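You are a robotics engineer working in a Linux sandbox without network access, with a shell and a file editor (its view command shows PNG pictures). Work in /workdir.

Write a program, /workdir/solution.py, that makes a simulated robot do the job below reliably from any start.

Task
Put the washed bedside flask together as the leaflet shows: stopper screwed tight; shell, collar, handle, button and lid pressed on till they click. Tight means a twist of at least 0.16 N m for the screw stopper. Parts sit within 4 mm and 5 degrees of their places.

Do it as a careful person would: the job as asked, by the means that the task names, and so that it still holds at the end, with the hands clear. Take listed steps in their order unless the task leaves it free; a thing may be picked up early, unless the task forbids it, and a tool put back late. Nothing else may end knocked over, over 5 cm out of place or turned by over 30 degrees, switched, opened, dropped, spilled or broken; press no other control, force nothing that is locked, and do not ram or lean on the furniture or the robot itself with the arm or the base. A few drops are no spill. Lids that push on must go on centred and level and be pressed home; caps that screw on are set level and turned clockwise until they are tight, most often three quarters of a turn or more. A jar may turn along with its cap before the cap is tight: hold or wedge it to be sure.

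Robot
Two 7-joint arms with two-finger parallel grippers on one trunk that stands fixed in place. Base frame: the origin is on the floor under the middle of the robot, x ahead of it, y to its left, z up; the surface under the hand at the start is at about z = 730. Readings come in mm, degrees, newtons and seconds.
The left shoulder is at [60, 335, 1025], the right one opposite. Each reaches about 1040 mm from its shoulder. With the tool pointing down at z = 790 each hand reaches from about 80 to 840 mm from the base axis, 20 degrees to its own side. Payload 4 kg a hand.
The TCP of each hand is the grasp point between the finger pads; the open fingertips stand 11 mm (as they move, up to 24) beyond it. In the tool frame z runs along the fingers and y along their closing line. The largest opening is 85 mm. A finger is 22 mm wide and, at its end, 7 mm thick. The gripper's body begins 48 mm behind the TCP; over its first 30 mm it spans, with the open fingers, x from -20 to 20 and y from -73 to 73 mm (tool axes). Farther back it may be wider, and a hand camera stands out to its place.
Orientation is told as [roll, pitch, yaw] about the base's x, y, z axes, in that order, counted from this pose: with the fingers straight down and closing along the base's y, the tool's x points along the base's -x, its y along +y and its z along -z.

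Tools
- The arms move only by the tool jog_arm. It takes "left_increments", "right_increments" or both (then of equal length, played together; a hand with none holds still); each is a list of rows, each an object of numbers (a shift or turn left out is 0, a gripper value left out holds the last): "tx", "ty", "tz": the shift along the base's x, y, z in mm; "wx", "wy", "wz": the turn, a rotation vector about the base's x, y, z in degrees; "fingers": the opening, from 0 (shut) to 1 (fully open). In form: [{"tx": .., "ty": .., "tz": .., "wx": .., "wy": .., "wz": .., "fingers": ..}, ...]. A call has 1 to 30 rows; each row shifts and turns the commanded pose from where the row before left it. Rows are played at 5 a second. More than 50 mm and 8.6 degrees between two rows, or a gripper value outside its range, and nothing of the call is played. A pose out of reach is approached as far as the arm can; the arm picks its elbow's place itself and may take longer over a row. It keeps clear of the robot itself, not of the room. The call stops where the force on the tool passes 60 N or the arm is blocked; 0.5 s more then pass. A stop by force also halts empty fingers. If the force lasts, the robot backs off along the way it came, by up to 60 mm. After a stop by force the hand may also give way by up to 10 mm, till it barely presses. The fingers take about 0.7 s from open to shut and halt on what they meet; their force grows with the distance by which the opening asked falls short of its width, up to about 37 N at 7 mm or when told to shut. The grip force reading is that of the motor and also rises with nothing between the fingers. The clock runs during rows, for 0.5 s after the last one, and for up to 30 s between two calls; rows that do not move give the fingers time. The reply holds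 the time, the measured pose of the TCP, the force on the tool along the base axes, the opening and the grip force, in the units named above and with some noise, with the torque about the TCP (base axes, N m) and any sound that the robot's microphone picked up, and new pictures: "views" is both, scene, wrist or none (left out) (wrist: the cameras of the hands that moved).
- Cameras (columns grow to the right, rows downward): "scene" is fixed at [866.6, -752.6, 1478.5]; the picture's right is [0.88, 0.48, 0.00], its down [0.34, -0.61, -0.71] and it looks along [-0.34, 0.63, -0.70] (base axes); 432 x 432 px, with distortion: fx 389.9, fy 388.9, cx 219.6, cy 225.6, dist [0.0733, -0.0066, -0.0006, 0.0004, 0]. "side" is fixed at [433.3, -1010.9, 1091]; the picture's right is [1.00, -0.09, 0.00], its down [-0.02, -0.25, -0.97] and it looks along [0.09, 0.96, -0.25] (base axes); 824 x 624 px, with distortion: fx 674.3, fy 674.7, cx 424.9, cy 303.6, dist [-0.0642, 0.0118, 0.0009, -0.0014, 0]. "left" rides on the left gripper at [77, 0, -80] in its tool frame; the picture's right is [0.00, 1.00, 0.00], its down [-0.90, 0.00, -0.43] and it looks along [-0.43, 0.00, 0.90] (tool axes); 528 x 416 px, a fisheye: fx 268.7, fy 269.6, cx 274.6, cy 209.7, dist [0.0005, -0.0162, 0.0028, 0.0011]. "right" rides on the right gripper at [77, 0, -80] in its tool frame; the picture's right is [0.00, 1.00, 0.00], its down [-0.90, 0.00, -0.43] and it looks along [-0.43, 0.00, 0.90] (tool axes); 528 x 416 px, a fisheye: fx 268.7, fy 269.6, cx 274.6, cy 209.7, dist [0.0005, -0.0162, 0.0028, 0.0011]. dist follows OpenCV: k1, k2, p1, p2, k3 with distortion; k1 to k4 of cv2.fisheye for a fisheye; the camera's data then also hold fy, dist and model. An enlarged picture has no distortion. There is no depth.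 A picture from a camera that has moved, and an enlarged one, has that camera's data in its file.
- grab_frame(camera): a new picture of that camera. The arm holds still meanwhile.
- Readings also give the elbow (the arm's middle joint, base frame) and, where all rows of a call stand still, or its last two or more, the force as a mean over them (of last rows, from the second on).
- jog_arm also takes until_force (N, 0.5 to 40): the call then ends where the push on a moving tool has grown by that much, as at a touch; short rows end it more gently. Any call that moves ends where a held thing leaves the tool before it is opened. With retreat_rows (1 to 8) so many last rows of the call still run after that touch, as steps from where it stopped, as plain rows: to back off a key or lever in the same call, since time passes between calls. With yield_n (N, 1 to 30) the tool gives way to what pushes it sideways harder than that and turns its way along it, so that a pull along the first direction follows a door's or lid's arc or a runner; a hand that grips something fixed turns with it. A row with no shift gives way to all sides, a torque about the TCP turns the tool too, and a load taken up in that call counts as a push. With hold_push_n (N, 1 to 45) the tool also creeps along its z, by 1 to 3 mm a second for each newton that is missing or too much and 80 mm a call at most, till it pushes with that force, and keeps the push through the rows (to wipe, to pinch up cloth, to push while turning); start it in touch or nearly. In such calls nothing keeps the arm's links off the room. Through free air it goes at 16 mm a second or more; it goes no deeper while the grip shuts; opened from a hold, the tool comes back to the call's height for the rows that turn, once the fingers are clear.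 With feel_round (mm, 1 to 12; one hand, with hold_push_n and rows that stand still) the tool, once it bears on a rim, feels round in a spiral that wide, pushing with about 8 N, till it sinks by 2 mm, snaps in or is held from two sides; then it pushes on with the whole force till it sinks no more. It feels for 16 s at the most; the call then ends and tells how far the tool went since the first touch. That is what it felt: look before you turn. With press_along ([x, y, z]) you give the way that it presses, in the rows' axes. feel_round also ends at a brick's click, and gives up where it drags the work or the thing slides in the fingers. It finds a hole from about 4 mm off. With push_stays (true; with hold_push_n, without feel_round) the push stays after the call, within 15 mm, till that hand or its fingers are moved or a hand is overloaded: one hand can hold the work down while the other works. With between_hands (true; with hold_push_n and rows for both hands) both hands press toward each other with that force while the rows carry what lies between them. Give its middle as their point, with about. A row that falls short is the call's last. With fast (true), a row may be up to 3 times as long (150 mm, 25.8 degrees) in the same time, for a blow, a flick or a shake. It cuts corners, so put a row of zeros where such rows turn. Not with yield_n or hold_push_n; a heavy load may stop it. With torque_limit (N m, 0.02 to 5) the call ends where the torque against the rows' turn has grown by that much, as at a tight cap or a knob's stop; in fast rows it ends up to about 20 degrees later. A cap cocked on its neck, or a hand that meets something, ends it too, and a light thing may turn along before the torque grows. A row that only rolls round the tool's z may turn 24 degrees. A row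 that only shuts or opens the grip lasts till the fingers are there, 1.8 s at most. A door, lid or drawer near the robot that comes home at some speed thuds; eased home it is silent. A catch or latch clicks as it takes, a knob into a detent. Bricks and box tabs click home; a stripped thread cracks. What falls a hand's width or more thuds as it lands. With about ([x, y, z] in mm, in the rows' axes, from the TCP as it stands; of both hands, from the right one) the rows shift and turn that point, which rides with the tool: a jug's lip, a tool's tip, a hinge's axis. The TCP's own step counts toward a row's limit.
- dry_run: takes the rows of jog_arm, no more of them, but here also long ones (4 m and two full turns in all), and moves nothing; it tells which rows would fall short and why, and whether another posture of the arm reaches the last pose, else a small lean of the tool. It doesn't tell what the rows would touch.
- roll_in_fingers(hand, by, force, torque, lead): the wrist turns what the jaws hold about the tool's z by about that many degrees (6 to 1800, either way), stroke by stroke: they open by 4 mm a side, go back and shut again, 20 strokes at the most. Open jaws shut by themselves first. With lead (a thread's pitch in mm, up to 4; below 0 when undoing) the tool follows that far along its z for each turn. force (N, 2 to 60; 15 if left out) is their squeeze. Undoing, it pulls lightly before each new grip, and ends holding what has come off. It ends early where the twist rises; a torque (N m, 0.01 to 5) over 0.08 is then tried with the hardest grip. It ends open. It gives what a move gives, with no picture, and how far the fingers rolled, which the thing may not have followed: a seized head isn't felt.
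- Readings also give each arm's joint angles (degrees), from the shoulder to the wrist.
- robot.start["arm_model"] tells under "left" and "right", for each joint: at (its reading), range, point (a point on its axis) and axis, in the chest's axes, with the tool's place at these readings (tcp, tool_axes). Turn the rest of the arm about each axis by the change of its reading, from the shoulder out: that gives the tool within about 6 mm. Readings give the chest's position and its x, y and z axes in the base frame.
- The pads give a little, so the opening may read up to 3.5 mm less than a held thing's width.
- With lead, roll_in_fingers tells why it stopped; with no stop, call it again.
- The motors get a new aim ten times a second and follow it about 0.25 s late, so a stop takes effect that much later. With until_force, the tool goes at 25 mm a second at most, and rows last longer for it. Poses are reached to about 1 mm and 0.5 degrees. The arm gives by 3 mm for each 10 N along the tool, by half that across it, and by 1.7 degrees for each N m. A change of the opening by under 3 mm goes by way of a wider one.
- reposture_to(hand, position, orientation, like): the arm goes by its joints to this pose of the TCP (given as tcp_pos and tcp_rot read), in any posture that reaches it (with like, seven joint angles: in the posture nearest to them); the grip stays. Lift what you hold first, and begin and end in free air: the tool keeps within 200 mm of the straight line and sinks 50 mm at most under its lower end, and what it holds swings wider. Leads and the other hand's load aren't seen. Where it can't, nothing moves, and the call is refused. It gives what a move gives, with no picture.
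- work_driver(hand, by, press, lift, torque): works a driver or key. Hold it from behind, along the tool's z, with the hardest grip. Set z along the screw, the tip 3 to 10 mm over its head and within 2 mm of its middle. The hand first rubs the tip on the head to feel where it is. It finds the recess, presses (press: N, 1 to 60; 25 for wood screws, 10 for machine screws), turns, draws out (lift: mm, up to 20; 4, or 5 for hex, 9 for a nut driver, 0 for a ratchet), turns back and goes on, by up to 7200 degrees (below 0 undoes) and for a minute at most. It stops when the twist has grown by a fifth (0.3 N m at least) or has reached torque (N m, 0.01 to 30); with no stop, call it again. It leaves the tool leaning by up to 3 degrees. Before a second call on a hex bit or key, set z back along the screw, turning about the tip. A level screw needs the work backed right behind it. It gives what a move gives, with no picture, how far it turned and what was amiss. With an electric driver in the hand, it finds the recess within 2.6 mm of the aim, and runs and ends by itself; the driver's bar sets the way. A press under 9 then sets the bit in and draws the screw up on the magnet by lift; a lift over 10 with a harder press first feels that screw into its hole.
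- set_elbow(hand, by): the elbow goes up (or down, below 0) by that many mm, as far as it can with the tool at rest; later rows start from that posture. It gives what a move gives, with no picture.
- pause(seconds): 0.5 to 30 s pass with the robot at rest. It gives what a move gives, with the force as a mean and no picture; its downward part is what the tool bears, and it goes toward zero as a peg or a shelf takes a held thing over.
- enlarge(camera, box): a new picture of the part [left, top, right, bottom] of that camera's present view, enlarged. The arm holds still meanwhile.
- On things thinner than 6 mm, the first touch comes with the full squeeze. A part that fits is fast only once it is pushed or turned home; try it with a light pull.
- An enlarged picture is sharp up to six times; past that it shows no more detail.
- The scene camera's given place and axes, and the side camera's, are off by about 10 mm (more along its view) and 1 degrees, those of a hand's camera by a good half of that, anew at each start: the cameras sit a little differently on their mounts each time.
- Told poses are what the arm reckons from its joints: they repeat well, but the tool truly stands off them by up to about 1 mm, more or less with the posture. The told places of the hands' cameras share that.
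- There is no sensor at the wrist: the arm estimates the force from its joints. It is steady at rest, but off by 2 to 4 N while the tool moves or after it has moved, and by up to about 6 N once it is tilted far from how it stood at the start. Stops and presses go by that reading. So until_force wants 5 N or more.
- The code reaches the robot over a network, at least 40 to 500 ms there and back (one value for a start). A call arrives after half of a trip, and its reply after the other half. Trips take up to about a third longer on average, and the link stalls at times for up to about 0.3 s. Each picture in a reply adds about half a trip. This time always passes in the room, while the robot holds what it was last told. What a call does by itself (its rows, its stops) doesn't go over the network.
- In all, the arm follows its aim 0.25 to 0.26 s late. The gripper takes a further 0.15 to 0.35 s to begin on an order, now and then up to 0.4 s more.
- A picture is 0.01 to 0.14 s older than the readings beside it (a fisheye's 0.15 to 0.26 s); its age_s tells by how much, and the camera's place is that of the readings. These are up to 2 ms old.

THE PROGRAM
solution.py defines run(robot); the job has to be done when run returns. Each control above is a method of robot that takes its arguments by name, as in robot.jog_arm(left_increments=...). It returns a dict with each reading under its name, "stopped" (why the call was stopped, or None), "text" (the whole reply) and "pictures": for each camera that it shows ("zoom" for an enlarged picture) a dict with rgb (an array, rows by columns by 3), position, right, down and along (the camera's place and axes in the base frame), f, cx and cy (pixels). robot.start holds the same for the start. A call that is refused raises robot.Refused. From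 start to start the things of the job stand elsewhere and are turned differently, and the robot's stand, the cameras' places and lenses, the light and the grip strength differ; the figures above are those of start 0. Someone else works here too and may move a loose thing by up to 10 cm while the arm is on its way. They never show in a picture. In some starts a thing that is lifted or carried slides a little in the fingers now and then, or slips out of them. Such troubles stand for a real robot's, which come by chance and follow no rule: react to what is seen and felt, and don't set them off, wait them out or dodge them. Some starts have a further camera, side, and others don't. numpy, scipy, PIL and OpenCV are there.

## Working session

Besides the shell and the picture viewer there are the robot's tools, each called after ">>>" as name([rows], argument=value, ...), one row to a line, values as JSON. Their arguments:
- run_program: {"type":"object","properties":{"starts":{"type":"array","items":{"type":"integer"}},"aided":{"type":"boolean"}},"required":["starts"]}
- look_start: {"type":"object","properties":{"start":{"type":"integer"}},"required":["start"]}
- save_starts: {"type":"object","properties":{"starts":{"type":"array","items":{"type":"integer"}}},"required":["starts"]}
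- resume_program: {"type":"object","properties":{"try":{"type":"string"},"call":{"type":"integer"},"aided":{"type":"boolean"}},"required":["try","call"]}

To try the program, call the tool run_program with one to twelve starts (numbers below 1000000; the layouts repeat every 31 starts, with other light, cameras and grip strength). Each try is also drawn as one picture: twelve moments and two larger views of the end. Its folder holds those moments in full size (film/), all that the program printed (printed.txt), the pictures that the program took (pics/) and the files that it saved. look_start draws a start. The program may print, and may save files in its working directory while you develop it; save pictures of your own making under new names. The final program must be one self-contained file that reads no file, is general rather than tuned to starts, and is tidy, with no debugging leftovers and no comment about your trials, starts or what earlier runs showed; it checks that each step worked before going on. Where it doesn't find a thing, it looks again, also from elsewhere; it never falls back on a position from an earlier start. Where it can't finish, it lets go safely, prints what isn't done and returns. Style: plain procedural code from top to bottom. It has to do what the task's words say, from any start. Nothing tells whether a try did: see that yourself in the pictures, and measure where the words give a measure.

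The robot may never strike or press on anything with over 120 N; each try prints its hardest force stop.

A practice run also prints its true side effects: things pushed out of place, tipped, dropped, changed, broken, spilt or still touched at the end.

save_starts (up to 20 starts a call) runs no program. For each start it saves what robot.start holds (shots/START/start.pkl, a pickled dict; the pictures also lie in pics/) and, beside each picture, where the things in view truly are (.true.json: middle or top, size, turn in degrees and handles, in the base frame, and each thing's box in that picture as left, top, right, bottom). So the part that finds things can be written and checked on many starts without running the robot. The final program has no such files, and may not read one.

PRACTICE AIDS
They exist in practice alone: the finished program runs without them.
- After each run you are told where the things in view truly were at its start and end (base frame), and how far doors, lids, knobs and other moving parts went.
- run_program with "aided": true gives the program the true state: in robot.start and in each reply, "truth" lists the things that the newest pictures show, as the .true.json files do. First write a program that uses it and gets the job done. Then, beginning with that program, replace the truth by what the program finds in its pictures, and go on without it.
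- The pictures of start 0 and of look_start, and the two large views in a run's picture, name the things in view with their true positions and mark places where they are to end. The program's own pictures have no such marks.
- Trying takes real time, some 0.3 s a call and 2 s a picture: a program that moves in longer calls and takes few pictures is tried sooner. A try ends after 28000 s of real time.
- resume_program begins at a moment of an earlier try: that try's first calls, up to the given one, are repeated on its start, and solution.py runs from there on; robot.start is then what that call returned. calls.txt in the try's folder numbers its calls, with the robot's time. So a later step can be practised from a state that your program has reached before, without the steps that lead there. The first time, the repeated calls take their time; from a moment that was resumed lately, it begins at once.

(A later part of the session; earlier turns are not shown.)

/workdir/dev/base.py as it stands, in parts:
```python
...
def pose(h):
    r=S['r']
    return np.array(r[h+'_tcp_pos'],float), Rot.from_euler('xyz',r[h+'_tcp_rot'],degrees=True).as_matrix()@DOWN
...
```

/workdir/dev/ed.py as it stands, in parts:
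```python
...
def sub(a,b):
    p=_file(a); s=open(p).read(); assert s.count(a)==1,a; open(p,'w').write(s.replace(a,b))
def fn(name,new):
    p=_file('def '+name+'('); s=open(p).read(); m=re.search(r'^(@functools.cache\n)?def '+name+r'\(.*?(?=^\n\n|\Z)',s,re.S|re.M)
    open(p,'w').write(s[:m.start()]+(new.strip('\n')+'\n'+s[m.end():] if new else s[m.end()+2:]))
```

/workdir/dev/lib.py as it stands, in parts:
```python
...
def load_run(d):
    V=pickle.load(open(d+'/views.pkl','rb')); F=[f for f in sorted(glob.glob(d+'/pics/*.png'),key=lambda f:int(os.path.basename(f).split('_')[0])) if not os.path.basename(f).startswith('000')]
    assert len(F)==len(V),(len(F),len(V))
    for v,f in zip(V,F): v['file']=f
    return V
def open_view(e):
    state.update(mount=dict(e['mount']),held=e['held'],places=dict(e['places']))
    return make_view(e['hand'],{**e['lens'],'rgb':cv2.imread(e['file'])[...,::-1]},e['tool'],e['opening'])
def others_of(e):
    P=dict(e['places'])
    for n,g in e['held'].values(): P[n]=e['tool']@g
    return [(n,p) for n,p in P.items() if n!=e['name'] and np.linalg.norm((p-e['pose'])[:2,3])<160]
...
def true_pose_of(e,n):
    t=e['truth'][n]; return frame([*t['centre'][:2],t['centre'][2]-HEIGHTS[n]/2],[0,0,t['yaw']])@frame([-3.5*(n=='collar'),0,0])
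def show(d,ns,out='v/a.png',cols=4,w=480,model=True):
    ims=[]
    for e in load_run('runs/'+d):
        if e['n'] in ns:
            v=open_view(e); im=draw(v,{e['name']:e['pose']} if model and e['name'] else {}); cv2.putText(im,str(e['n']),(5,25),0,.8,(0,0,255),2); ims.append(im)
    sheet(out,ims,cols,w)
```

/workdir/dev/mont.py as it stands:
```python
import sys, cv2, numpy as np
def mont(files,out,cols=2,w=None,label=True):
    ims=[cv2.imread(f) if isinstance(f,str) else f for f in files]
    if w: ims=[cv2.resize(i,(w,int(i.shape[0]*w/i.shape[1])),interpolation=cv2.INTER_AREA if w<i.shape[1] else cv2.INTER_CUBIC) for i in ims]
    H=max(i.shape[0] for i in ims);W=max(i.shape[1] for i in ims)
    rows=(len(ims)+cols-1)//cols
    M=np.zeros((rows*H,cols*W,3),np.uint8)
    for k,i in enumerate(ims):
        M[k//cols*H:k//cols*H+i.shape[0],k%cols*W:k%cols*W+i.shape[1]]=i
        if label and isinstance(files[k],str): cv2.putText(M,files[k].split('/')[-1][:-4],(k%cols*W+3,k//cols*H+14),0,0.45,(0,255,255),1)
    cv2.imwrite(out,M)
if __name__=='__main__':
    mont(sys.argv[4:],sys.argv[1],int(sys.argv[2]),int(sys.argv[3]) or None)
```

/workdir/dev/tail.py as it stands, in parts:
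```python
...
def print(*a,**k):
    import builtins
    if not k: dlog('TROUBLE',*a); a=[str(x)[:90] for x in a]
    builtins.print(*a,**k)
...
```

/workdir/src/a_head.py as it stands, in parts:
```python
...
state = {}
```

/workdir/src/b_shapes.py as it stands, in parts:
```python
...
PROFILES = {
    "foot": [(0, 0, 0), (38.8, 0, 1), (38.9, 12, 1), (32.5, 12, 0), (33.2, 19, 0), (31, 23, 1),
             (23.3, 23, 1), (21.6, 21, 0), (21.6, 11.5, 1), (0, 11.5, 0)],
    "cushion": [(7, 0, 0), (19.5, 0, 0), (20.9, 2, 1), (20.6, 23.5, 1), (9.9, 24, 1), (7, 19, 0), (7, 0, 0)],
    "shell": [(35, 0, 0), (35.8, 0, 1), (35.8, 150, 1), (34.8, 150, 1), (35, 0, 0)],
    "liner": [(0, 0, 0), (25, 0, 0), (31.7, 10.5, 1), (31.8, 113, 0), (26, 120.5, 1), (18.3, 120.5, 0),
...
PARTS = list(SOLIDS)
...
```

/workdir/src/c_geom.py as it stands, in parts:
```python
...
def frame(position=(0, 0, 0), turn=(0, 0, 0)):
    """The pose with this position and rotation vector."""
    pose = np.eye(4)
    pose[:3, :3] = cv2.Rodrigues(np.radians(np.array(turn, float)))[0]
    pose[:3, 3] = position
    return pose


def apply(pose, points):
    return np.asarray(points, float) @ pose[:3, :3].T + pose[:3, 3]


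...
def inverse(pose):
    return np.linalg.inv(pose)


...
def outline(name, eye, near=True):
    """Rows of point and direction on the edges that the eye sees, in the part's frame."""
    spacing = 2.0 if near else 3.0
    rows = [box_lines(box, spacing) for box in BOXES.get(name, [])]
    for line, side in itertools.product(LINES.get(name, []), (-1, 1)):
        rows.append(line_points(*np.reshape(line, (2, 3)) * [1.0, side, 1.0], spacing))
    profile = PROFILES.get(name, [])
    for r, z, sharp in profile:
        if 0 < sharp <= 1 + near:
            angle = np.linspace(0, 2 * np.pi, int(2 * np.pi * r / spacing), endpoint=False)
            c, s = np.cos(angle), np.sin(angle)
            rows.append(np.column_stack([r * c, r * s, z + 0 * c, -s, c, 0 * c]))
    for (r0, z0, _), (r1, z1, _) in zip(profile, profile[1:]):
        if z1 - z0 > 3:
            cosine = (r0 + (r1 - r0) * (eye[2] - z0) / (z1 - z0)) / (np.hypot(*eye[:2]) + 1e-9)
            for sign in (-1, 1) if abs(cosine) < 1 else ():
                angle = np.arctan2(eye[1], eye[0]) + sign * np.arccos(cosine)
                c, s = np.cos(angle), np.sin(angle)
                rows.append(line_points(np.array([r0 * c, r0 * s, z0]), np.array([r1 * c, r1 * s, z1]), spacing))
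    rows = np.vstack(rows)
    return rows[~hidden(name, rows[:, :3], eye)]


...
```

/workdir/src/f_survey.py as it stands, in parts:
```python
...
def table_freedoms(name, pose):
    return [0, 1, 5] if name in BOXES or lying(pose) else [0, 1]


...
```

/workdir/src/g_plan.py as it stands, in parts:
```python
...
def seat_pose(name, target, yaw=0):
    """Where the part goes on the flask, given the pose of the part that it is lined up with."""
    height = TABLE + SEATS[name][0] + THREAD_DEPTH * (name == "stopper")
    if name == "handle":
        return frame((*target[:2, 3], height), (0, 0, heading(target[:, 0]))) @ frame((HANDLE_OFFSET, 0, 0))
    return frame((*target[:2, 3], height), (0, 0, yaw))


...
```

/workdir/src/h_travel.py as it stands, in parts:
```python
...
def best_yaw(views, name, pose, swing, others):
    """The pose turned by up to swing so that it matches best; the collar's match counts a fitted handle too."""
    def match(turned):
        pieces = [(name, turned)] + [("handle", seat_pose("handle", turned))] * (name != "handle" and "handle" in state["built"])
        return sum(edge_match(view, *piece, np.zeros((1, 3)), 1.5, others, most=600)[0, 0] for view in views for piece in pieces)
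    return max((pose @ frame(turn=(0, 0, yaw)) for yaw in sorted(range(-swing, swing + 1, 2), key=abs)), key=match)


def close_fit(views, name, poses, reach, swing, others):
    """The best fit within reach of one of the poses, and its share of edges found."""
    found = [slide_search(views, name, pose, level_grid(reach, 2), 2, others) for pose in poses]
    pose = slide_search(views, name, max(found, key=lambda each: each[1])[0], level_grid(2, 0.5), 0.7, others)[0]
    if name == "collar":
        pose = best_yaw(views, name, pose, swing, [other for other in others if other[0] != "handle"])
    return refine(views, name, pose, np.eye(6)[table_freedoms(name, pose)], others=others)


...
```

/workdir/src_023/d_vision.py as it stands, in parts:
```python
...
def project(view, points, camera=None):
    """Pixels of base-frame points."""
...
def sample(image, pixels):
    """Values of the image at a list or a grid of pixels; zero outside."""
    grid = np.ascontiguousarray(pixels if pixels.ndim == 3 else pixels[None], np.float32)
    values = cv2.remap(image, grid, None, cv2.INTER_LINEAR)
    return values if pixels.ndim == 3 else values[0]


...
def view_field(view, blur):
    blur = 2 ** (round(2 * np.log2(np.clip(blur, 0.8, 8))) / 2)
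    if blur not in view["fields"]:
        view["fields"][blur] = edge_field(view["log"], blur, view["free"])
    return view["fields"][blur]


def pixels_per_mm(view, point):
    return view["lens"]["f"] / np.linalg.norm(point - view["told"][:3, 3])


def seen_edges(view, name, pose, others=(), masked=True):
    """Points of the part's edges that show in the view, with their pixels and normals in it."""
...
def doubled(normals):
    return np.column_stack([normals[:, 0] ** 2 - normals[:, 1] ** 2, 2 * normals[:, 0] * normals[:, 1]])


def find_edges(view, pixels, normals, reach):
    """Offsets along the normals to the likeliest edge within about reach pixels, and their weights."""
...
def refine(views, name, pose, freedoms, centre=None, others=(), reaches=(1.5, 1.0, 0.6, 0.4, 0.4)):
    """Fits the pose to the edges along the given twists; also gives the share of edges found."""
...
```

```bash
cd /workdir && cat dev/show.sh; for s in 10 12 13 15 16; do echo "--- $s"; grep -E "TROUBLE|SLID|MISS|INSPECT|FITS|thud" runs/027_start$s/dev.txt | cut -c1-200; done
```

```text
#!/bin/sh
# sh dev/show.sh RUN from to
sed -n "$2,$3p" runs/$1/dev.txt | sed -E "s/J \[[^]]*\]//; s/\{'until_force': ([0-9]+)\}/uf\1/; s/stopped in row ([0-9]+) \([a-z ]*\): /STOP\1 /; s/the force on the tool changed by/F+/; s/; the commanded pose.*//; s/ +/ /g" | cut -c1-${4:-190}
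--- 10
[27 52s] FITS foot [(514, -15, 1.0, 0.41)]
[27 52s] FITS shell [(405, 115, 1.0, 0.29)]
[27 52s] FITS collar [(756, -20, 1.0, 0.37)]
[27 52s] FITS strainer [(581, 184, 1.0, 0.39)]
[27 52s] FITS foot [(514, -15, 1.0, 0.65), (665, -111, 1.0, 0.06), (540, -167, 1.0, 0.04)]
[27 52s] FITS cushion [(537, -166, 1.0, 0.74), (676, -262, 1.0, 0.26), (807, 126, 1.0, 0.23), (1006, -256, 1.0, 0.13)]
[27 52s] FITS shell [(405, 113, 1.0, 0.43), (862, -409, 1.0, 0.09), (575, 510, 1.0, 0.05)]
[27 52s] FITS liner [(651, 78, 1.0, 0.4), (915, -97, 1.0, 0.15), (699, 596, 1.0, 0.14), (660, -102, 1.0, 0.11)]
[27 52s] FITS spacer [(663, -105, 1.0, 0.62), (857, -417, 1.0, 0.16), (516, -9, 1.0, 0.09), (319, 50, 1.0, 0.09)]
[27 52s] FITS seal [(318, 53, 1.0, 0.63), (662, -105, 1.0, 0.13), (512, -14, 1.0, 0.1), (537, -168, 1.0, 0.1)]
[27 52s] FITS collar [(755, -21, 1.0, 0.46), (514, -15, 1.0, 0.19), (783, 120, 1.0, 0.09)]
[27 52s] FITS handle [(906, -101, 1.0, 0.53), (906, -101, 1.0, 0.53), (882, -629, 1.0, 0.1), (350, -674, 1.0, 0.08)]
[27 52s] FITS strainer [(581, 182, 1.0, 0.55), (787, 119, 1.0, 0.13), (749, -20, 1.0, 0.07)]
[27 52s] FITS stopper [(673, -255, 1.0, 0.61), (798, 124, 1.0, 0.3), (537, -162, 1.0, 0.24), (904, -102, 1.0, 0.13)]
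[27 52s] FITS button [(603, -208, 1.0, 0.67), (321, 55, 1.0, 0.26), (537, -167, 1.0, 0.13), (736, -63, 1.0, 0.08)]
[27 52s] FITS lid [(756, -197, 1.0, 0.49), (794, 127, 1.0, 0.25), (665, -255, 1.0, 0.19), (907, -96, 1.0, 0.11)]
[152 354s] TROUBLE handle: it is turned differently
[170 395s] TROUBLE handle: it is turned differently
[173 406s] TROUBLE handle: it is turned differently
[176 416s] TROUBLE handle: it is turned differently
[185 439s] GRIP handle SLID [0.7, 0.68, 0.65, 0.68] d [ 2.6 -0.1  3.3] 1.5 err [-0.3  1.1  0.4] dyaw -0.4 tilt 3 z [843.0, 962.0]
[185 439s] TROUBLE handle: it has slid in the fingers
[187 445s] GRIP handle SLID [0.53, 0.68, 0.68, 0.73] d [2.5 0.3 4.6] 1.7 err [-0.2  0.6 -4.8] dyaw 0.1 tilt 2 z [758.0, 877.0]
[276 652s] TROUBLE turned 513.0
[337 766s] TROUBLE The flask is put together.
--- 12
[27 48s] FITS foot [(518, 61, 1.0, 0.45)]
[27 48s] FITS shell [(597, -31, 1.0, 0.32)]
[27 48s] FITS collar [(760, -49, 1.0, 0.33)]
[27 48s] FITS strainer [(602, -185, 1.0, 0.4)]
[27 48s] FITS foot [(518, 61, 1.0, 0.62), (655, -130, 1.0, 0.05), (410, 30, 1.0, 0.04)]
[27 48s] FITS cushion [(747, -263, 1.0, 0.64), (664, -325, 1.0, 0.25), (927, 9, 1.0, 0.23), (1060, -535, 1.0, 0.14)]
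[27 48s] FITS shell [(597, -31, 1.0, 0.42), (518, 61, 1.0, 0.12), (671, 579, 1.0, 0.11)]
[27 48s] FITS liner [(483, 206, 1.0, 0.45), (950, -168, 1.0, 0.22), (694, 609, 1.0, 0.16), (672, 545, 1.0, 0.13)]
[27 48s] FITS spacer [(654, -124, 1.0, 0.47), (858, -421, 1.0, 0.13), (516, 68, 1.0, 0.1), (408, 30, 1.0, 0.09)]
[27 48s] FITS seal [(410, 28, 1.0, 0.66), (750, -268, 1.0, 0.11), (653, -124, 1.0, 0.11), (519, 61, 1.0, 0.09)]
[27 48s] FITS collar [(761, -49, 1.0, 0.43), (518, 62, 1.0, 0.16), (902, 3, 1.0, 0.1)]
[27 48s] FITS handle [(945, -159, 1.0, 0.44), (945, -159, 1.0, 0.43), (970, -158, 1.0, 0.29), (980, -148, 1.0, 0.25)]
[27 48s] FITS strainer [(603, -185, 1.0, 0.47), (906, 5, 1.0, 0.12), (755, -49, 1.0, 0.06)]
[27 48s] FITS stopper [(662, -317, 1.0, 0.6), (918, 7, 1.0, 0.25), (740, -258, 1.0, 0.23), (684, 575, 1.0, 0.18)]
[27 48s] FITS button [(531, -180, 1.0, 0.65), (412, 31, 1.0, 0.28), (748, -265, 1.0, 0.1), (946, -309, 1.0, 0.08)]
[27 48s] FITS lid [(829, -335, 1.0, 0.46), (691, 597, 1.0, 0.22), (913, 11, 1.0, 0.2), (655, -320, 1.0, 0.16)]
[29 82s] SIGHT cushion MISS 0.26 [ 736.6 -248.9  730. ] moved [-10.5  14.3   0. ] err [-14.4 -52.9   0. ] dyaw -0.0 tilt 0 z [730.0, 754.0]
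[29 82s] TROUBLE cushion: it is not where it was
[35 95s] INSPECT cushion 0.07 [ 757.1 -271.5  742. ] axis [0. 0. 1.] [0.07, 0.1, 0.07, 0.1] err [  6.1 -75.5   0. ] dyaw -0.0 tilt 0 z [730.0, 754.0]
[41 106s] FITS cushion [(751, -196, -1.0, 0.7), (751, -196, 1.0, 0.69), (702, -46, 0.0, 0.24), (926, -350, 0.0, 0.19)]
[47 126s] INSPECT cushion 0.83 [ 751.1 -196.5  742. ] axis [0. 0. 1.] [0.83, 0.29, 0.32, 0.71] err [ 0.1 -0.5  0. ] dyaw -0.0 tilt 0 z [730.0, 754.0]
[275 603s] TROUBLE turned 495.0
[339 713s] TROUBLE The flask is put together.
--- 13
[26 47s] FITS foot [(557, 42, 1.0, 0.41)]
[26 47s] FITS shell [(502, 266, 1.0, 0.35)]
[26 47s] FITS collar [(646, -75, 1.0, 0.33)]
[26 47s] FITS strainer [(429, 82, 1.0, 0.39)]
[26 47s] FITS foot [(557, 43, 1.0, 0.67), (648, -74, 1.0, 0.26), (395, 192, 1.0, 0.07)]
[26 47s] FITS cushion [(555, -160, 1.0, 0.7), (846, 172, 1.0, 0.26), (734, -1, 1.0, 0.25), (316, 127, 1.0, 0.12)]
[26 47s] FITS shell [(502, 266, 1.0, 0.52), (856, -367, 1.0, 0.05), (568, 514, 1.0, 0.05)]
[26 47s] FITS liner [(609, 216, 1.0, 0.43), (498, 264, 1.0, 0.19), (942, -259, 1.0, 0.08), (252, 528, 1.0, 0.07)]
[26 47s] FITS spacer [(398, 187, 1.0, 0.65), (854, -351, 1.0, 0.17), (1029, -429, 1.0, 0.11), (555, 49, 1.0, 0.1)]
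[26 47s] FITS seal [(314, 129, 1.0, 0.71), (397, 186, 1.0, 0.13), (558, 46, 1.0, 0.1), (555, -162, 1.0, 0.09)]
[26 47s] FITS collar [(646, -74, 1.0, 0.46), (557, 43, 1.0, 0.19), (825, 164, 1.0, 0.1)]
[26 47s] FITS handle [(710, -161, 1.0, 0.59), (710, -161, 1.0, 0.59), (414, -603, 1.0, 0.11), (400, -630, 1.0, 0.1)]
[26 47s] FITS strainer [(429, 83, 1.0, 0.58), (640, -73, 1.0, 0.06), (853, -334, 1.0, 0.04)]
[26 47s] FITS stopper [(730, -1, 1.0, 0.64), (840, 168, 1.0, 0.32), (552, -157, 1.0, 0.23), (314, 129, 1.0, 0.12)]
[26 47s] FITS button [(689, 92, 1.0, 0.61), (312, 126, 1.0, 0.28), (555, -161, 1.0, 0.12), (646, -28, 1.0, 0.09)]
[26 47s] FITS lid [(855, -230, 1.0, 0.45), (835, 170, 1.0, 0.25), (724, 5, 1.0, 0.17), (545, -149, 1.0, 0.11)]
[192 406s] SIGHT collar MISS 0.29 [552.1  41.1 882. ] moved [-3.7 -1.1  0. ] err [-5.5 -1.5 -0.2] dyaw 33.0 tilt 0 z [882.0, 946.0]
[192 406s] TROUBLE stopper: the flask is not where it stood
[212 478s] GRIP stopper SLID [0.61, 0.87, 0.87, 0.87] d [0.1 0.4 0.1] 3.7 err [ 0.1  1.1 -0.3] dyaw 0.0 tilt 4 z [980.0, 1018.0]
[212 478s] TROUBLE stopper: it has slid in the fingers
[214 483s] GRIP stopper SLID [0.63, 0.6, 0.63, 0.72] d [-4.5  0.   1.1] -1.8 err [-2.8  0.7 -2.2] dyaw 0.0 tilt 0 z [760.0, 794.0]
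[266 596s] TROUBLE turned 541.0
[293 643s] GRIP lid SLID [0.85, 0.85, 0.85, 0.85] d [-2.7  0.   1.1] -2.3 err [ 0.3 -0.5 -0.3] dyaw 0.0 tilt 3 z [1007.0, 1057.0]
[293 643s] TROUBLE lid: it has slid in the fingers
[295 649s] GRIP lid SLID [0.91, 0.91, 0.91, 0.91] d [-2.3 -0.2  0.8] -2.3 err [-0.6  0.1 -3. ] dyaw 0.0 tilt 0 z [760.0, 807.0]
[332 724s] TROUBLE The flask is put together.
--- 15
[27 54s] FITS foot [(600, -169, 1.0, 0.39)]
[27 54s] FITS shell [(501, 236, 1.0, 0.27)]
[27 54s] FITS collar [(678, -15, 1.0, 0.33)]
[27 54s] FITS strainer [(565, 55, 1.0, 0.37)]
[27 54s] FITS foot [(601, -170, 1.0, 0.62), (680, -16, 1.0, 0.22), (370, 35, 1.0, 0.08)]
[27 54s] FITS cushion [(423, 173, 1.0, 0.64), (480, 77, 1.0, 0.25), (867, 110, 1.0, 0.21), (536, 130, 1.0, 0.11)]
[27 54s] FITS shell [(500, 235, 1.0, 0.45), (872, -421, 1.0, 0.05), (562, 485, 1.0, 0.05)]
[27 54s] FITS liner [(490, -101, 1.0, 0.38), (700, 601, 1.0, 0.12), (769, -350, 1.0, 0.1), (377, 31, 1.0, 0.09)]
[27 54s] FITS spacer [(374, 31, 1.0, 0.67), (860, -423, 1.0, 0.15), (538, 135, 1.0, 0.12), (600, -163, 1.0, 0.1)]
[27 54s] FITS seal [(537, 132, 1.0, 0.61), (370, 33, 1.0, 0.12), (603, -173, 1.0, 0.1), (423, 175, 1.0, 0.07)]
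[27 54s] FITS collar [(678, -15, 1.0, 0.43), (602, -170, 1.0, 0.18), (842, 99, 1.0, 0.12)]
[27 54s] FITS handle [(756, 46, 1.0, 0.52), (756, 46, 1.0, 0.52), (864, -410, 1.0, 0.08), (849, -402, 1.0, 0.07)]
[27 54s] FITS strainer [(565, 53, 1.0, 0.52), (845, 101, 1.0, 0.1), (673, -14, 1.0, 0.07)]
[27 54s] FITS stopper [(478, 78, 1.0, 0.64), (873, 109, 1.0, 0.29), (426, 176, 1.0, 0.21), (537, 132, 1.0, 0.11)]
[27 54s] FITS button [(775, -165, 1.0, 0.62), (541, 131, 1.0, 0.17), (423, 174, 1.0, 0.11), (650, 18, 1.0, 0.09)]
[27 54s] FITS lid [(783, -346, 1.0, 0.45), (855, 111, 1.0, 0.22), (688, 589, 1.0, 0.2), (472, 81, 1.0, 0.18)]
[258 616s] TROUBLE turned 571.0
[266 633s] GRIP button SLID [0.71, 0.82, 0.82, 0.72] d [-0.8 -0.3  2.6] 1.1 err [-0.4  0.5 -3.1] dyaw 0.0 tilt 1 z [999.0, 1021.0]
[266 633s] TROUBLE button: it has slid in the fingers
[268 638s] GRIP button SLID [0.7, 0.82, 0.68, 0.82] d [-0.9 -0.3  2.3] 0.9 err [-1.7  0.7 -5.5] dyaw 0.0 tilt 1 z [763.0, 785.0]
[280 663s] GRIP button SLID [0.8, 0.8, 0.8, 0.71] d [-1.1  0.3  2.4] 0.9 err [-0.6  0.1 -2.5] dyaw 0.0 tilt 1 z [999.0, 1021.0]
[280 663s] TROUBLE button: it has slid in the fingers
[294 694s] GRIP button SLID [0.71, 0.67, 0.77, 0.82] d [-1.1  0.2  2.3] 1.0 err [-1.1  0.5 -2.8] dyaw 0.0 tilt 1 z [999.0, 1021.0]
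[294 694s] TROUBLE button: it has slid in the fingers
[308 724s] GRIP button SLID [0.72, 0.8, 0.8, 0.6] d [-1.1  0.   2.4] 1.1 err [-0.3  0.1 -2.4] dyaw 0.0 tilt 0 z [998.0, 1020.0]
[308 724s] TROUBLE button: it has slid in the fingers
[393 876s] TROUBLE The flask is put together.
--- 16
[26 42s] FITS foot [(625, 9, 1.0, 0.31)]
[26 42s] FITS shell [(486, 52, 1.0, 0.23)]
[26 42s] FITS collar [(852, -187, 1.0, 0.24)]
[26 42s] FITS strainer [(446, -99, 1.0, 0.29)]
[26 42s] FITS foot [(624, 9, 1.0, 0.61), (846, -182, 1.0, 0.17), (674, 100, 1.0, 0.06)]
[26 42s] FITS cushion [(387, -48, 1.0, 0.69), (539, -133, 1.0, 0.27), (926, 60, 1.0, 0.24), (1058, -533, 1.0, 0.11)]
[26 42s] FITS shell [(485, 55, 1.0, 0.34), (628, 610, 1.0, 0.07), (581, 519, 1.0, 0.05)]
[26 42s] FITS liner [(562, 179, 1.0, 0.41), (671, 545, 1.0, 0.15), (695, 607, 1.0, 0.12), (483, 57, 1.0, 0.12)]
[26 42s] FITS spacer [(679, 97, 1.0, 0.64), (854, -421, 1.0, 0.15), (618, 10, 1.0, 0.1), (389, 117, 1.0, 0.08)]
[26 42s] FITS seal [(384, 125, 1.0, 0.62), (677, 98, 1.0, 0.13), (627, 12, 1.0, 0.09), (384, -50, 1.0, 0.09)]
[26 42s] FITS collar [(851, -188, 1.0, 0.4), (625, 9, 1.0, 0.17), (893, 50, 1.0, 0.08)]
[26 42s] FITS handle [(595, -250, 1.0, 0.48), (594, -255, 1.0, 0.32), (877, -399, 1.0, 0.08), (662, 580, 1.0, 0.07)]
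[26 42s] FITS strainer [(444, -98, 1.0, 0.51), (897, 55, 1.0, 0.12), (842, -183, 1.0, 0.05)]
[26 42s] FITS stopper [(537, -132, 1.0, 0.61), (926, 63, 1.0, 0.26), (387, -44, 1.0, 0.23), (685, 575, 1.0, 0.18)]
[26 42s] FITS button [(519, -50, 1.0, 0.6), (382, 122, 1.0, 0.28), (386, -48, 1.0, 0.12), (596, -234, 1.0, 0.08)]
[26 42s] FITS lid [(649, -149, 1.0, 0.5), (908, 66, 1.0, 0.23), (691, 595, 1.0, 0.21), (531, -127, 1.0, 0.16)]
[95 204s] SIGHT spacer MISS 0.12 [671.  104.5 730. ] moved [-7.6  7.3  0. ] err [ 61.  -63.5  -0.2] dyaw 0.0 tilt 0 z [730.0, 750.0]
[95 204s] TROUBLE spacer: it is not where it was
[101 214s] INSPECT spacer 0.08 [657.7 116.9 755.4] axis [-0.1  0.9 -0.5] [0.05, 0.12, 0.13, 0.07] err [ 47.7 -51.1  15.4] dyaw -0.0 tilt 0 z [730.0, 750.0]
[107 224s] FITS spacer [(610, 169, 1.0, 0.76), (612, 165, -1.0, 0.33), (634, 156, -0.5, 0.16), (651, -116, -0.5, 0.15)]
[114 245s] INSPECT spacer 0.83 [609.5 168.8 739.8] axis [0. 0. 1.] [0.83, 0.24, 0.21, 0.37] err [-0.5  0.8 -0.2] dyaw 0.0 tilt 0 z [730.0, 750.0]
[291 571s] TROUBLE turned 524.0
[295 580s] SIGHT button MISS 0.32 [517.1 -50.2 730. ] moved [-2.1 -0.3  0. ] err [-2.9 -0.2  0. ] dyaw 0.0 tilt 0 z [730.0, 752.0]
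[295 580s] TROUBLE button: it is not where it was
[303 597s] INSPECT button 0.71 [520.  -49.8 741. ] axis [0. 0. 1.] [0.73, 0.36, 0.37, 0.35] err [-0.   0.2  0. ] dyaw 0.0 tilt 0 z [730.0, 752.0]
[311 615s]     jog l 15  [555.3, -64.5, 1075.3] [-0.1, 40.1, -165.2] F [-0.4, 1.6, -1.8] Tz -0.41 op 0.0 20.4 J [ 60  33   9  69  36  67 -80] heard: thud stopped in row 12 (left hand): the held thing 
[311 615s] TROUBLE button: stopped in row 12 (left hand): the held thing left the tool; the commanded pose is now the measured one
[312 619s]     jog l 16  [450.2, 450.2, 1060.3] [0.1, -0.1, -92.5] F [-1.1, -1.4, -0.5] Tz -0.13 op 0.0 20.6 J [  6  14  30  89  -7  79 -62] heard: thud, thud, thud
[318 629s] INSPECT button 0.15 [604.5 -52.  973.3] axis [0. 0. 1.] [0.15] err [252.5 341.  963.3] dyaw 0.0 tilt 68 z [-7.0, 28.0]
[324 640s] FITS button [(420, -172, 0.0, 0.08), (479, -228, 0.0, 0.08), (420, -173, 0.0, 0.07), (479, -229, 0.0, 0.07)]
[348 691s] FITS button [(920, -344, 0.0, 0.09), (815, 113, -1.0, 0.09), (817, 113, 1.0, 0.09), (905, 58, 1.0, 0.08)]
[348 691s] TROUBLE button: the button is nowhere to be seen
[370 751s] FITS button [(920, -345, 0.0, 0.09), (815, 112, -1.0, 0.09), (817, 113, 1.0, 0.08), (905, 58, 1.0, 0.08)]
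[370 751s] TROUBLE button: the button is nowhere to be seen
[392 813s] FITS button [(920, -345, 0.0, 0.09), (817, 113, 1.0, 0.08), (815, 112, -1.0, 0.08), (869, -622, 0.0, 0.08)]
[392 813s] TROUBLE button: the button is nowhere to be seen
[414 875s] FITS button [(920, -344, 0.0, 0.09), (815, 112, -1.0, 0.09), (871, -623, 0.0, 0.09), (816, 113, 1.0, 0.08)]
[414 875s] TROUBLE button: the button is nowhere to be seen
[437 944s] FITS button [(920, -345, 0.0, 0.1), (815, 113, -1.0, 0.09), (817, 113, 1.0, 0.09), (945, -308, 1.0, 0.08)]
[437 944s] TROUBLE button: the button is nowhere to be seen
[463 1004s] FITS button [(920, -344, 0.0, 0.09), (815, 113, -1.0, 0.09), (870, -622, 0.0, 0.08), (817, 113, 1.0, 0.08)]
[463 1004s] TROUBLE button: the button is nowhere to be seen
[464 1026s] TROUBLE Not done: fit the button, fit the lid, fasten the lid
```

```bash
cd /workdir && cat > dev/calls.sh <<'E'
#!/bin/sh
# sh dev/calls.sh RUN fromcall tocall [width]
awk -F'[[ ]' -v a=$2 -v b=$3 '$2>=a && $2<=b' runs/$1/dev.txt | sed -E "s/J \[[^]]*\]//; s/\{'until_force': ([0-9]+)\}/uf\1/; s/stopped in row ([0-9]+) \([a-z ]*\): /STOP\1 /; s/the force on the tool changed by/F+/; s/; the commanded pose.*//; s/ +/ /g; s/, /,/g" | cut -c1-${4:-170}
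E
sh dev/calls.sh 027_start16 292 311; echo; sh dev/calls.sh 027_start13 160 192
```

```text
[292 574s] jog r 13 [450.1,-450.1,1060.4] [-0.2,-0.3,82.3] F [-0.1,-0.6,-0.8] Tz 0.07 op 57.6 0.0 
[293 579s] jog l 20 [508.8,-52.4,802.5] [-0.1,39.8,-165.1] F [-0.2,1.0,-0.8] Tz -0.35 op 37.6 0.1 
[294 580s] set l 0 {'by': 8.289374524790446} [508.9,-52.4,802.6] [-0.2,39.9,-165.1] F [-0.2,1.6,-0.3] Tz -0.27 op 37.6 0.0 
[295 580s] SIGHT button MISS 0.32 [517.1 -50.2 730. ] moved [-2.1 -0.3 0. ] err [-2.9 -0.2 0. ] dyaw 0.0 tilt 0 z [730.0,752.0]
[295 580s] TROUBLE button: it is not where it was
[295 580s] ===== search button
[296 585s] jog l 18 [450.1,449.9,1059.8] [-0.1,0.1,-89.3] F [-0.2,-1.3,-0.2] Tz -0.17 op 37.6 0.1 
[297 588s] jog r 13 [475.5,-76.7,882.1] [-19.6,3.5,131.1] F [-0.3,-1.7,-1.6] Tz 0.13 op 85.2 0.0 
[299 592s] jog r 14 [475.3,-77.2,882.1] [-0.4,20.2,-148.3] F [-0.3,-2.3,-0.7] Tz 0.26 op 85.2 0.1 
[301 595s] jog r 14 [475.6,-76.9,882.0] [19.7,3.5,-67.6] F [0.0,-0.6,-1.4] Tz 0.11 op 85.2 0.1 
[302 597s] set r 0 {'by': 11.955153938463582} [475.5,-76.8,882.1] [19.7,3.5,-67.5] F [0.7,-0.5,-1.3] Tz 0.19 op 85.2 0.0 
[303 597s] INSPECT button 0.71 [520. -49.8 741. ] axis [0. 0. 1.] [0.73,0.36,0.37,0.35] err [-0. 0.2 0. ] dyaw 0.0 tilt 0 z [730.0,752.0]
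[303 597s] ===== button
[303 597s] PLAN button 2.0 left tilt 40.0 goal [601.8 -51.3 962.3] 0.0
[304 603s] jog r 13 [450.2,-450.1,1059.7] [0.0,0.0,-116.4] F [-0.4,0.0,-1.9] Tz -0.05 op 85.2 0.0 
[305 607s] jog l 18 [508.8,-52.1,802.8] [-0.2,39.7,-165.0] F [-1.3,1.7,0.2] Tz -0.33 op 37.6 0.1 
[306 607s] SIGHT button ok 0.39 [517.2 -49.9 730. ] moved [-2.8 -0.2 0. ] err [-2.8 0.1 0. ] dyaw 0.0 tilt 0 z [730.0,752.0]
[307 609s] jog l 3 [506.0,-52.7,785.5] [-0.4,40.2,-165.1] F [-0.5,1.4,0.7] Tz -0.27 op 37.6 0.1 
[308 610s] jog l 4 uf10 [506.5,-53.1,768.9] [-0.3,40.2,-165.1] F [-0.5,1.2,0.5] Tz -0.27 op 37.6 0.1 
[309 612s] jog l 3 [506.6,-53.1,768.8] [-0.3,40.2,-165.1] F [-0.1,1.3,0.7] Tz -0.28 op 21.2 24.9 
[311 615s] jog l 15 [555.3,-64.5,1075.3] [-0.1,40.1,-165.2] F [-0.4,1.6,-1.8] Tz -0.41 op 0.0 20.4 heard: thud STOP12 the held thing left the tool
[311 615s] TROUBLE button: STOP12 the held thing left the tool
[311 615s] ===== search button

[160 344s] jog r 4 [542.1,92.1,962.4] [0.1,-9.9,105.6] F [2.1,-0.7,-2.0] Tz -0.01 op 18.0 20.9 
[161 347s] jog r 14 uf6 [542.2,93.3,943.0] [0.2,-10.0,105.6] F [0.5,-0.3,0.5] Tz 0.03 op 18.0 20.8 
[162 348s] jog r 3 uf6 [541.9,93.1,942.0] [0.1,-10.1,105.6] F [0.4,-0.5,0.4] Tz 0.02 op 18.0 20.9 
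[163 349s] jog r 1 [541.6,93.1,941.1] [0.2,-10.0,105.6] F [2.0,-0.5,1.3] Tz 0.06 op 18.0 20.3 heard: snap
[164 351s] jog r 3 [542.1,92.0,939.9] [0.2,-10.0,105.6] F [1.3,-0.9,0.2] Tz -0.03 op 30.0 0.1 
[165 353s] jog r 5 [542.5,91.3,972.8] [0.2,-10.1,105.6] F [-0.1,-0.4,1.5] Tz -0.08 op 30.0 0.0 
[165 353s] ===== strainer
[165 353s] PLAN strainer 0.3 left tilt 0.0 goal [556.5 41.2 888.3] 0.0
[166 358s] jog r 18 [450.1,-449.7,1059.5] [-0.2,0.1,52.1] F [-0.2,-0.8,-0.2] Tz -0.05 op 30.0 0.1 
[167 362s] jog l 15 [428.5,83.2,845.6] [0.2,0.0,104.9] F [1.3,-1.1,0.6] Tz -0.01 op 53.6 0.1 
[168 362s] SIGHT strainer ok 0.89 [429.5 83.9 730. ] moved [0.7 0.6 0. ] err [-0.5 0.9 -0.2] dyaw 0.0 tilt 0 z [730.0,798.0]
[169 363s] jog l 3 [429.6,83.8,828.7] [0.2,0.0,105.0] F [0.9,-1.3,-0.3] Tz -0.01 op 53.6 0.0 
[170 365s] jog l 4 uf10 [429.4,83.9,812.9] [0.2,0.0,105.0] F [1.3,-0.9,-0.1] Tz -0.02 op 53.6 0.1 
[171 367s] jog l 3 [429.5,83.9,812.9] [0.2,0.0,105.0] F [1.9,-0.9,-0.3] Tz -0.02 op 36.8 20.5 
[173 372s] jog l 16 [548.4,73.2,1054.5] [0.1,-0.2,105.3] F [1.6,-0.4,-2.5] Tz -0.15 op 36.8 20.2 
[174 372s] GRIP strainer firm [0.9,0.9,0.9,0.9,0.76] d [-0.1 0.2 0. ] 0.0 err [-1. 1.5 -0.6] dyaw 0.0 tilt 0 z [972.0,1040.0]
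[175 372s] SIGHT collar ok 0.73 [555.9 42.3 882. ] moved [-0.6 1.1 0. ] err [-1. 0.2 -0.2] dyaw 17.2 tilt 0 z [882.0,946.0]
[176 375s] jog l 2 [556.0,41.8,1053.7] [0.1,-0.2,104.8] F [0.6,-1.2,-1.1] Tz 0.05 op 36.8 20.6 
[177 376s] jog l 3 [556.0,42.2,1034.4] [0.1,-0.1,104.9] F [1.2,-0.1,0.2] Tz 0.05 op 36.8 20.6 
[178 383s] jog l 30 uf6 [556.3,42.3,990.5] [0.1,-0.1,104.9] F [2.3,1.0,-0.4] Tz 0.12 op 36.8 20.6 
[179 386s] jog l 11 uf6 [556.3,42.3,974.2] [0.1,-0.1,104.9] F [2.0,-1.1,0.5] Tz 0.02 op 36.8 20.2 
[180 388s] jog l 5 uf6 [556.4,41.9,971.2] [0.1,0.0,104.9] F [2.6,0.0,1.1] Tz -0.02 op 36.8 20.7 
[181 389s] jog l 3 [556.3,41.9,970.2] [0.1,0.0,104.9] F [2.1,-0.3,-1.0] Tz 0.02 op 49.2 0.0 
[182 391s] jog l 5 [556.7,42.1,1004.3] [0.1,0.0,104.9] F [2.0,0.6,-1.4] Tz 0.06 op 49.2 0.1 
[183 391s] SIGHT strainer ok 0.89 [556.5 42.2 888.3] moved [ 0.6 -0.1 0. ] err [0.5 1.2 0.1] dyaw 0.0 tilt 0 z [888.0,956.0]
[183 391s] ===== stopper
[183 391s] PLAN stopper 0.7 left tilt 20.0 goal [555.9 42.3 944.5] 0.0
[184 396s] jog l 15 [729.0,1.1,813.1] [0.0,20.2,120.3] F [2.3,0.3,-0.5] Tz -0.38 op 62.0 0.0 
[185 396s] SIGHT stopper ok 0.87 [730.7 0.1 730. ] moved [0.4 1.4 0. ] err [0.7 2.1 0. ] dyaw 0.0 tilt 0 z [730.0,764.0]
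[186 398s] jog l 3 [729.3,2.8,796.0] [0.0,20.2,120.3] F [2.8,1.2,0.4] Tz -0.38 op 62.0 0.0 
[187 399s] jog l 5 uf10 [728.9,2.4,770.7] [0.0,20.1,119.7] F [2.0,-0.6,-1.6] Tz -0.31 op 62.0 0.1 
[188 402s] jog l 3 [729.5,2.4,772.4] [-0.1,20.1,119.8] F [2.7,-1.6,0.4] Tz -0.27 op 45.6 20.8 
[190 406s] jog l 17 [533.9,79.8,1023.6] [0.0,20.2,119.8] F [3.4,1.1,-0.4] Tz -0.31 op 45.6 20.4 
[191 406s] GRIP stopper firm [0.86,0.86,0.86,0.67,0.87] d [ 0.2 -0.2 0.1] 0.0 err [0.4 1.8 0.2] dyaw 0.0 tilt 0 z [981.0,1015.0]
[192 406s] SIGHT collar MISS 0.29 [552.1 41.1 882. ] moved [-3.7 -1.1 0. ] err [-5.5 -1.5 -0.2] dyaw 33.0 tilt 0 z [882.0,946.0]
[192 406s] TROUBLE stopper: the flask is not where it stood
```

```bash
cd /workdir && export OPENBLAS_NUM_THREADS=1 && python - <<'E'
exec(open('dev/lib.py').read())
show('027_start13',[175,192],'v/a1.png',2,400); show('027_start16',[295,310],'v/a2.png',2,400)
cv2.imwrite('v/a.png',np.hstack([cv2.imread('v/a1.png'),cv2.imread('v/a2.png')]))
E
```

```text
(no output)
```

View /workdir/v/a.png

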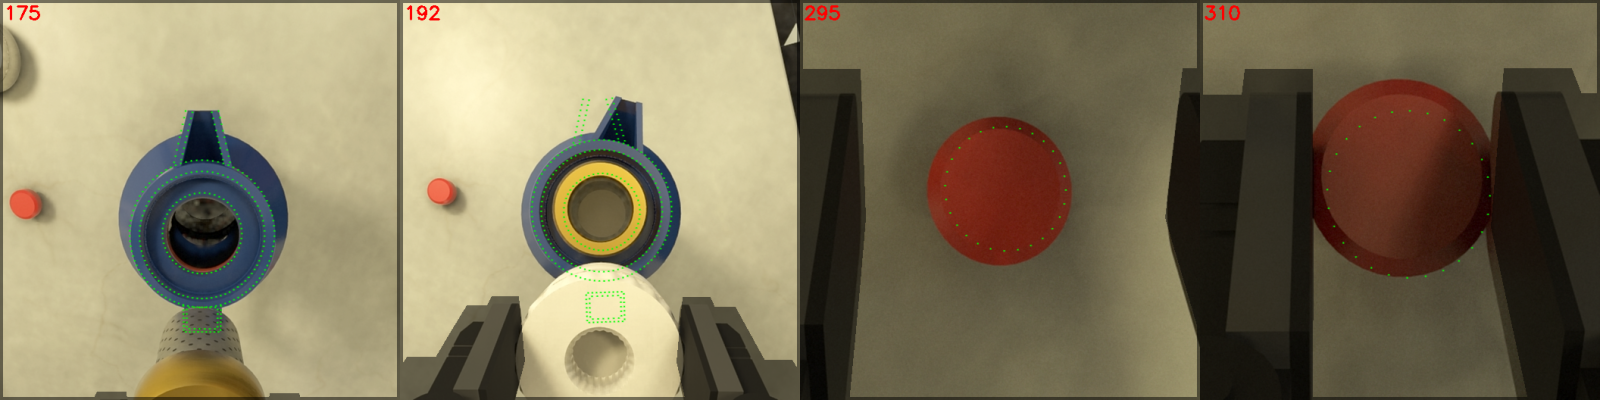

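```bash
cd /workdir; sh dev/calls.sh 027_start10 147 190 | grep -E "PLAN|SIGHT|GRIP|TROUBLE"
```

```text
[149 346s] PLAN handle 2.2 right tilt 40.0 goal [438.2 113.4 730. ] -90.0
[152 354s] SIGHT handle ok 0.74 [ 907.6 -105.7 730. ] moved [ 1.8 -4.5 0. ] err [ 1.6 -3.7 0.2] dyaw -179.7 tilt 0 z [730.0,847.0]
[152 354s] TROUBLE handle: it is turned differently
[152 354s] PLAN handle 1.8 right tilt 40.0 goal [438.2 113.4 730. ] 90.0
[154 357s] SIGHT handle ok 0.74 [ 907.8 -105.4 730. ] moved [0.2 0.3 0. ] err [ 1.8 -3.4 0.2] dyaw -179.7 tilt 0 z [730.0,847.0]
[161 372s] GRIP handle firm [0.8,0.84,0.8,0.8,0.82] d [-0.2 0. -0.1] 0.0 err [ 1.8 -1.9 -0.7] dyaw -179.9 tilt 0 z [761.0,878.0]
[166 384s] PLAN handle 1.4 left tilt 0.0 goal [495.6 -75.2 805.5] -102.0
[170 395s] SIGHT handle ok 0.80 [437.7 116.6 730. ] moved [-0.5 3.2 0. ] err [-0.3 1.6 0.2] dyaw 0.2 tilt 0 z [730.0,847.0]
[170 395s] TROUBLE handle: it is turned differently
[170 395s] PLAN handle 1.0 right tilt 0.0 goal [495.6 -75.2 805.5] -102.0
[173 406s] SIGHT handle ok 0.66 [436.9 113.3 730. ] moved [-0.8 -3.3 0. ] err [-1.1 -1.7 0.2] dyaw 179.6 tilt 0 z [730.0,847.0]
[173 406s] TROUBLE handle: it is turned differently
[173 406s] PLAN handle 1.3 left tilt 0.0 goal [495.6 -75.2 805.5] -102.0
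[176 416s] SIGHT handle ok 0.76 [437.7 116.6 730. ] moved [0.8 3.3 0. ] err [-0.3 1.6 0.2] dyaw 0.1 tilt 0 z [730.0,847.0]
[176 416s] TROUBLE handle: it is turned differently
[176 416s] PLAN handle 0.7 right tilt 0.0 goal [495.6 -75.2 805.5] -102.0
[179 425s] SIGHT handle ok 0.70 [437. 116.9 730. ] moved [-0.8 0.3 0. ] err [-1. 1.9 0.2] dyaw 0.3 tilt 0 z [730.0,847.0]
[185 439s] GRIP handle SLID [0.7,0.68,0.65,0.68] d [ 2.6 -0.1 3.3] 1.5 err [-0.3 1.1 0.4] dyaw -0.4 tilt 3 z [843.0,962.0]
[185 439s] TROUBLE handle: it has slid in the fingers
[187 445s] GRIP handle SLID [0.53,0.68,0.68,0.73] d [2.5 0.3 4.6] 1.7 err [-0.2 0.6 -4.8] dyaw 0.1 tilt 2 z [758.0,877.0]
```

```bash
cd /workdir && export OPENBLAS_NUM_THREADS=1 && cat dev/ed.py && cp -r src src_027 && python - <<'E'
exec(open('dev/ed.py').read())
sub('''    for r, z, sharp in profile:
        if 0 < sharp <= 1 + near:
            angle = np.linspace(0, 2 * np.pi, int(2 * np.pi * r / spacing), endpoint=False)
            c, s = np.cos(angle), np.sin(angle)
            rows.append(np.column_stack([r * c, r * s, z + 0 * c, -s, c, 0 * c]))
''','''    for (r0, z0, _), (r, z, sharp), (r1, z1, _) in zip(profile, profile[1:], profile[2:]):
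        angle = np.linspace(0, 2 * np.pi, int(2 * np.pi * r / spacing), endpoint=False)
        c, s = np.cos(angle), np.sin(angle)
        out, up = eye[0] * c + eye[1] * s - r, eye[2] - z
        grazed = (out * (z - z0) - up * (r - r0)) * (out * (z1 - z) - up * (r1 - r)) < 0
        rows.append(np.column_stack([r * c, r * s, z + 0 * c, -s, c, 0 * c])[grazed | (0 < sharp <= 1 + near)])
''')
fn('best_yaw','''def best_yaw(views, pose, swing, others):
    """The collar's pose turned by up to swing so that it matches best, with the handle once that is on."""
    def match(turned):
        pieces = [("collar", turned)] + [("handle", seat_pose("handle", turned))] * ("handle" in state["built"])
        edges = [(view, *seen_edges(view, *piece, others)[1:]) for view in views for piece in pieces]
        return sum(np.sum(sample(view_field(view, 0.7 * pixels_per_mm(view, pose[:3, 3])), pixels) * doubled(normals))
                   for view, pixels, normals in edges if len(pixels))
    return max((pose @ frame(turn=(0, 0, yaw)) for yaw in sorted(range(-swing, swing + 1, 2), key=abs)), key=match)
''')
sub('best_yaw(views, name, pose, swing, [','best_yaw(views, pose, swing, [')
E
cat > dev/q36.py <<'E'
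# per-circle residuals at true heights: radial offset (mm) of each modelled circle, by part
exec(open('/workdir/dev/lib.py').read())
state['built']=[]; R={}
for d in sys.argv[1:]:
    for e in load_run(d):
        by=e.get('by',[]); n=e['name']
        if not n or n not in e['truth'] or n=='handle' or 'check_grip' in by: continue
        T=true_pose_of(e,n)
        if np.linalg.norm((T-e['pose'])[:3,3])>12 or e['truth'][n].get('tilt'): continue
        v=open_view(e); o=others_of(e); P=e['pose'].copy(); 
        if abs(T[2,3]-P[2,3])>1: P[2,3]=T[2,3]
        p,s=close_fit([v],n,[P],6,4,o)
        if s<.45: continue
        p,s=refine([v],n,p,np.eye(6)[[2,*table_freedoms(n,p)]],others=o,reaches=(.6,.4)) if 0 else (p,s)
        pts,pix,nor=seen_edges(v,n,p,o); sc=pixels_per_mm(v,pts.mean(0)); off,w=find_edges(v,pix,nor,.8*sc)
        L=apply(inverse(p),pts); r=np.hypot(L[:,0],L[:,1]); out=((project(v,apply(p,L*(1+.1/r[:,None]*[1,1,0])))-pix)*nor).sum(1)*10
        R.setdefault((n,'share',0),[]).append((s,np.linalg.norm((p-T)[:2,3])))
        for rr,z,f in PROFILES[n]:
            m=(abs(r-rr)<.01)&(abs(L[:,2]-z)<.01)
            if m.sum()>8: R.setdefault((n,rr,z),[]).append((np.median((off/out)[m]),np.mean(w[m]>.25)))
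for n in PARTS:
    print(n,*[f'({k[1]},{k[2]}):{np.median(np.array(a)[:,0]):+.2f}~{np.std(np.array(a)[:,0]):.1f}/{np.mean(np.array(a)[:,1]):.1f}n{len(a)}' for k,a in R.items() if k[0]==n])
E
time python dev/q36.py runs/027_start1[0235] runs/025_start{5,9,1}
```

```text
import re,glob
def _file(text):
    F=[f for f in glob.glob('/workdir/src/*.py') if text in open(f).read()]; assert len(F)==1,(text,F); return F[0]
def sub(a,b):
    p=_file(a); s=open(p).read(); assert s.count(a)==1,a; open(p,'w').write(s.replace(a,b))
def fn(name,new):
    p=_file('def '+name+'('); s=open(p).read(); m=re.search(r'^(@functools.cache\n)?def '+name+r'\(.*?(?=^\n\n|\Z)',s,re.S|re.M)
    open(p,'w').write(s[:m.start()]+(new.strip('\n')+'\n'+s[m.end():] if new else s[m.end()+2:]))
foot (share,0):+0.88~0.1/1.0n16 (38.9,12):+0.07~0.2/1.0n16 (33.2,19):+0.05~0.1/1.0n15 (31,23):+0.14~0.1/1.0n16 (23.3,23):+0.03~0.1/1.0n16 (21.6,21):-0.00~0.1/1.0n8 (21.6,11.5):+0.03~0.2/1.0n15 (38.8,0):-0.17~0.0/1.0n4
cushion (share,0):+0.71~0.1/0.7n21 (20.9,2):-0.02~0.2/1.0n15 (20.6,23.5):-0.10~0.1/1.0n21 (9.9,24):+0.07~0.1/1.0n21 (7,19):+0.26~0.2/1.0n17
shell (share,0):+0.72~0.1/1.0n40 (35.8,0):+0.21~0.2/1.0n26 (35.8,150):-0.13~0.2/1.0n37 (34.8,150):-0.14~0.2/1.0n37
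liner (share,0):+0.70~0.1/0.9n35 (31.7,10.5):+0.22~0.3/1.0n16 (31.8,113):-0.23~0.2/1.0n28 (26,120.5):+0.13~0.1/1.0n28 (18.3,162.6):+0.03~0.2/1.0n35 (16,162.6):+0.16~0.1/1.0n35
spacer (share,0):+0.73~0.1/0.9n25 (32.7,1.2):+0.08~0.1/1.0n25 (32.7,6.1):+0.34~0.2/1.0n25 (25.7,6.1):+0.12~0.1/1.0n25 (25.7,18.6):-0.00~0.1/1.0n17 (25.1,19.5):+0.20~0.3/1.0n25 (19.9,19.5):+0.08~0.1/1.0n25
seal (share,0):+0.73~0.1/0.9n22 (22.8,0):+0.14~0.1/1.0n22 (22.8,13):+0.27~0.2/1.0n15 (21.8,14.5):+0.37~0.2/1.0n22 (15.7,14.5):+0.10~0.1/1.0n22 (15.7,11):+0.03~0.1/1.0n5
collar (share,0):+0.73~0.1/0.8n57 (38.8,0):-0.03~0.3/1.0n45 (39.2,24):+0.63~0.2/0.9n57 (28.8,63.6):+0.10~0.2/1.0n57 (24.9,63.6):+0.12~0.1/1.0n55 (23.5,62):+0.12~0.1/1.0n52 (16.4,55.6):+0.08~0.1/1.0n47 (15.3,48):-0.16~0.4/1.0n44
handle
strainer (share,0):+0.89~0.0/0.7n20 (14.6,2.3):+0.01~0.1/1.0n12 (18.8,50):+0.09~0.1/1.0n19 (18.8,66):+0.04~0.1/1.0n16 (17.6,67.6):+0.13~0.1/1.0n20 (12.8,67.6):+0.06~0.0/1.0n20
stopper (share,0):+0.83~0.1/0.9n42 (22.9,1.4):+0.08~0.1/1.0n41 (22.9,32):-0.18~0.2/1.0n35 (21.8,34):+0.06~0.2/0.9n42 (9,34):+0.06~0.1/1.0n42
button (share,0):+0.82~0.0/0.8n18 (10.8,9.6):+0.07~0.1/1.0n15 (10.8,20):+0.14~0.1/1.0n18 (9.1,22):-0.06~0.1/1.0n18
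lid (share,0):+0.87~0.1/0.7n26 (28.9,0):+0.12~0.2/1.0n21 (29,44.7):+0.09~0.2/1.0n26 (27,47):+0.08~0.2/1.0n26 (18.4,47):+0.09~0.1/1.0n26 (16,47):+0.00~0.1/1.0n26
real	0m42.961s
user	0m41.669s
sys	0m1.087s
```

```bash
cd /workdir && diff -rq src src_027; grep -n "grazed" src/c_geom.py | head -3; grep -n "best_yaw" src/*.py
```

```text
Files src/c_geom.py and src_027/c_geom.py differ
Files src/h_travel.py and src_027/h_travel.py differ
99:        grazed = (out * (z - z0) - up * (r - r0)) * (out * (z1 - z) - up * (r1 - r)) < 0
100:        rows.append(np.column_stack([r * c, r * s, z + 0 * c, -s, c, 0 * c])[grazed | (0 < sharp <= 1 + near)])
src/h_travel.py:101:def best_yaw(views, pose, swing, others):
src/h_travel.py:116:        pose = best_yaw(views, pose, swing, [other for other in others if other[0] != "handle"])
```

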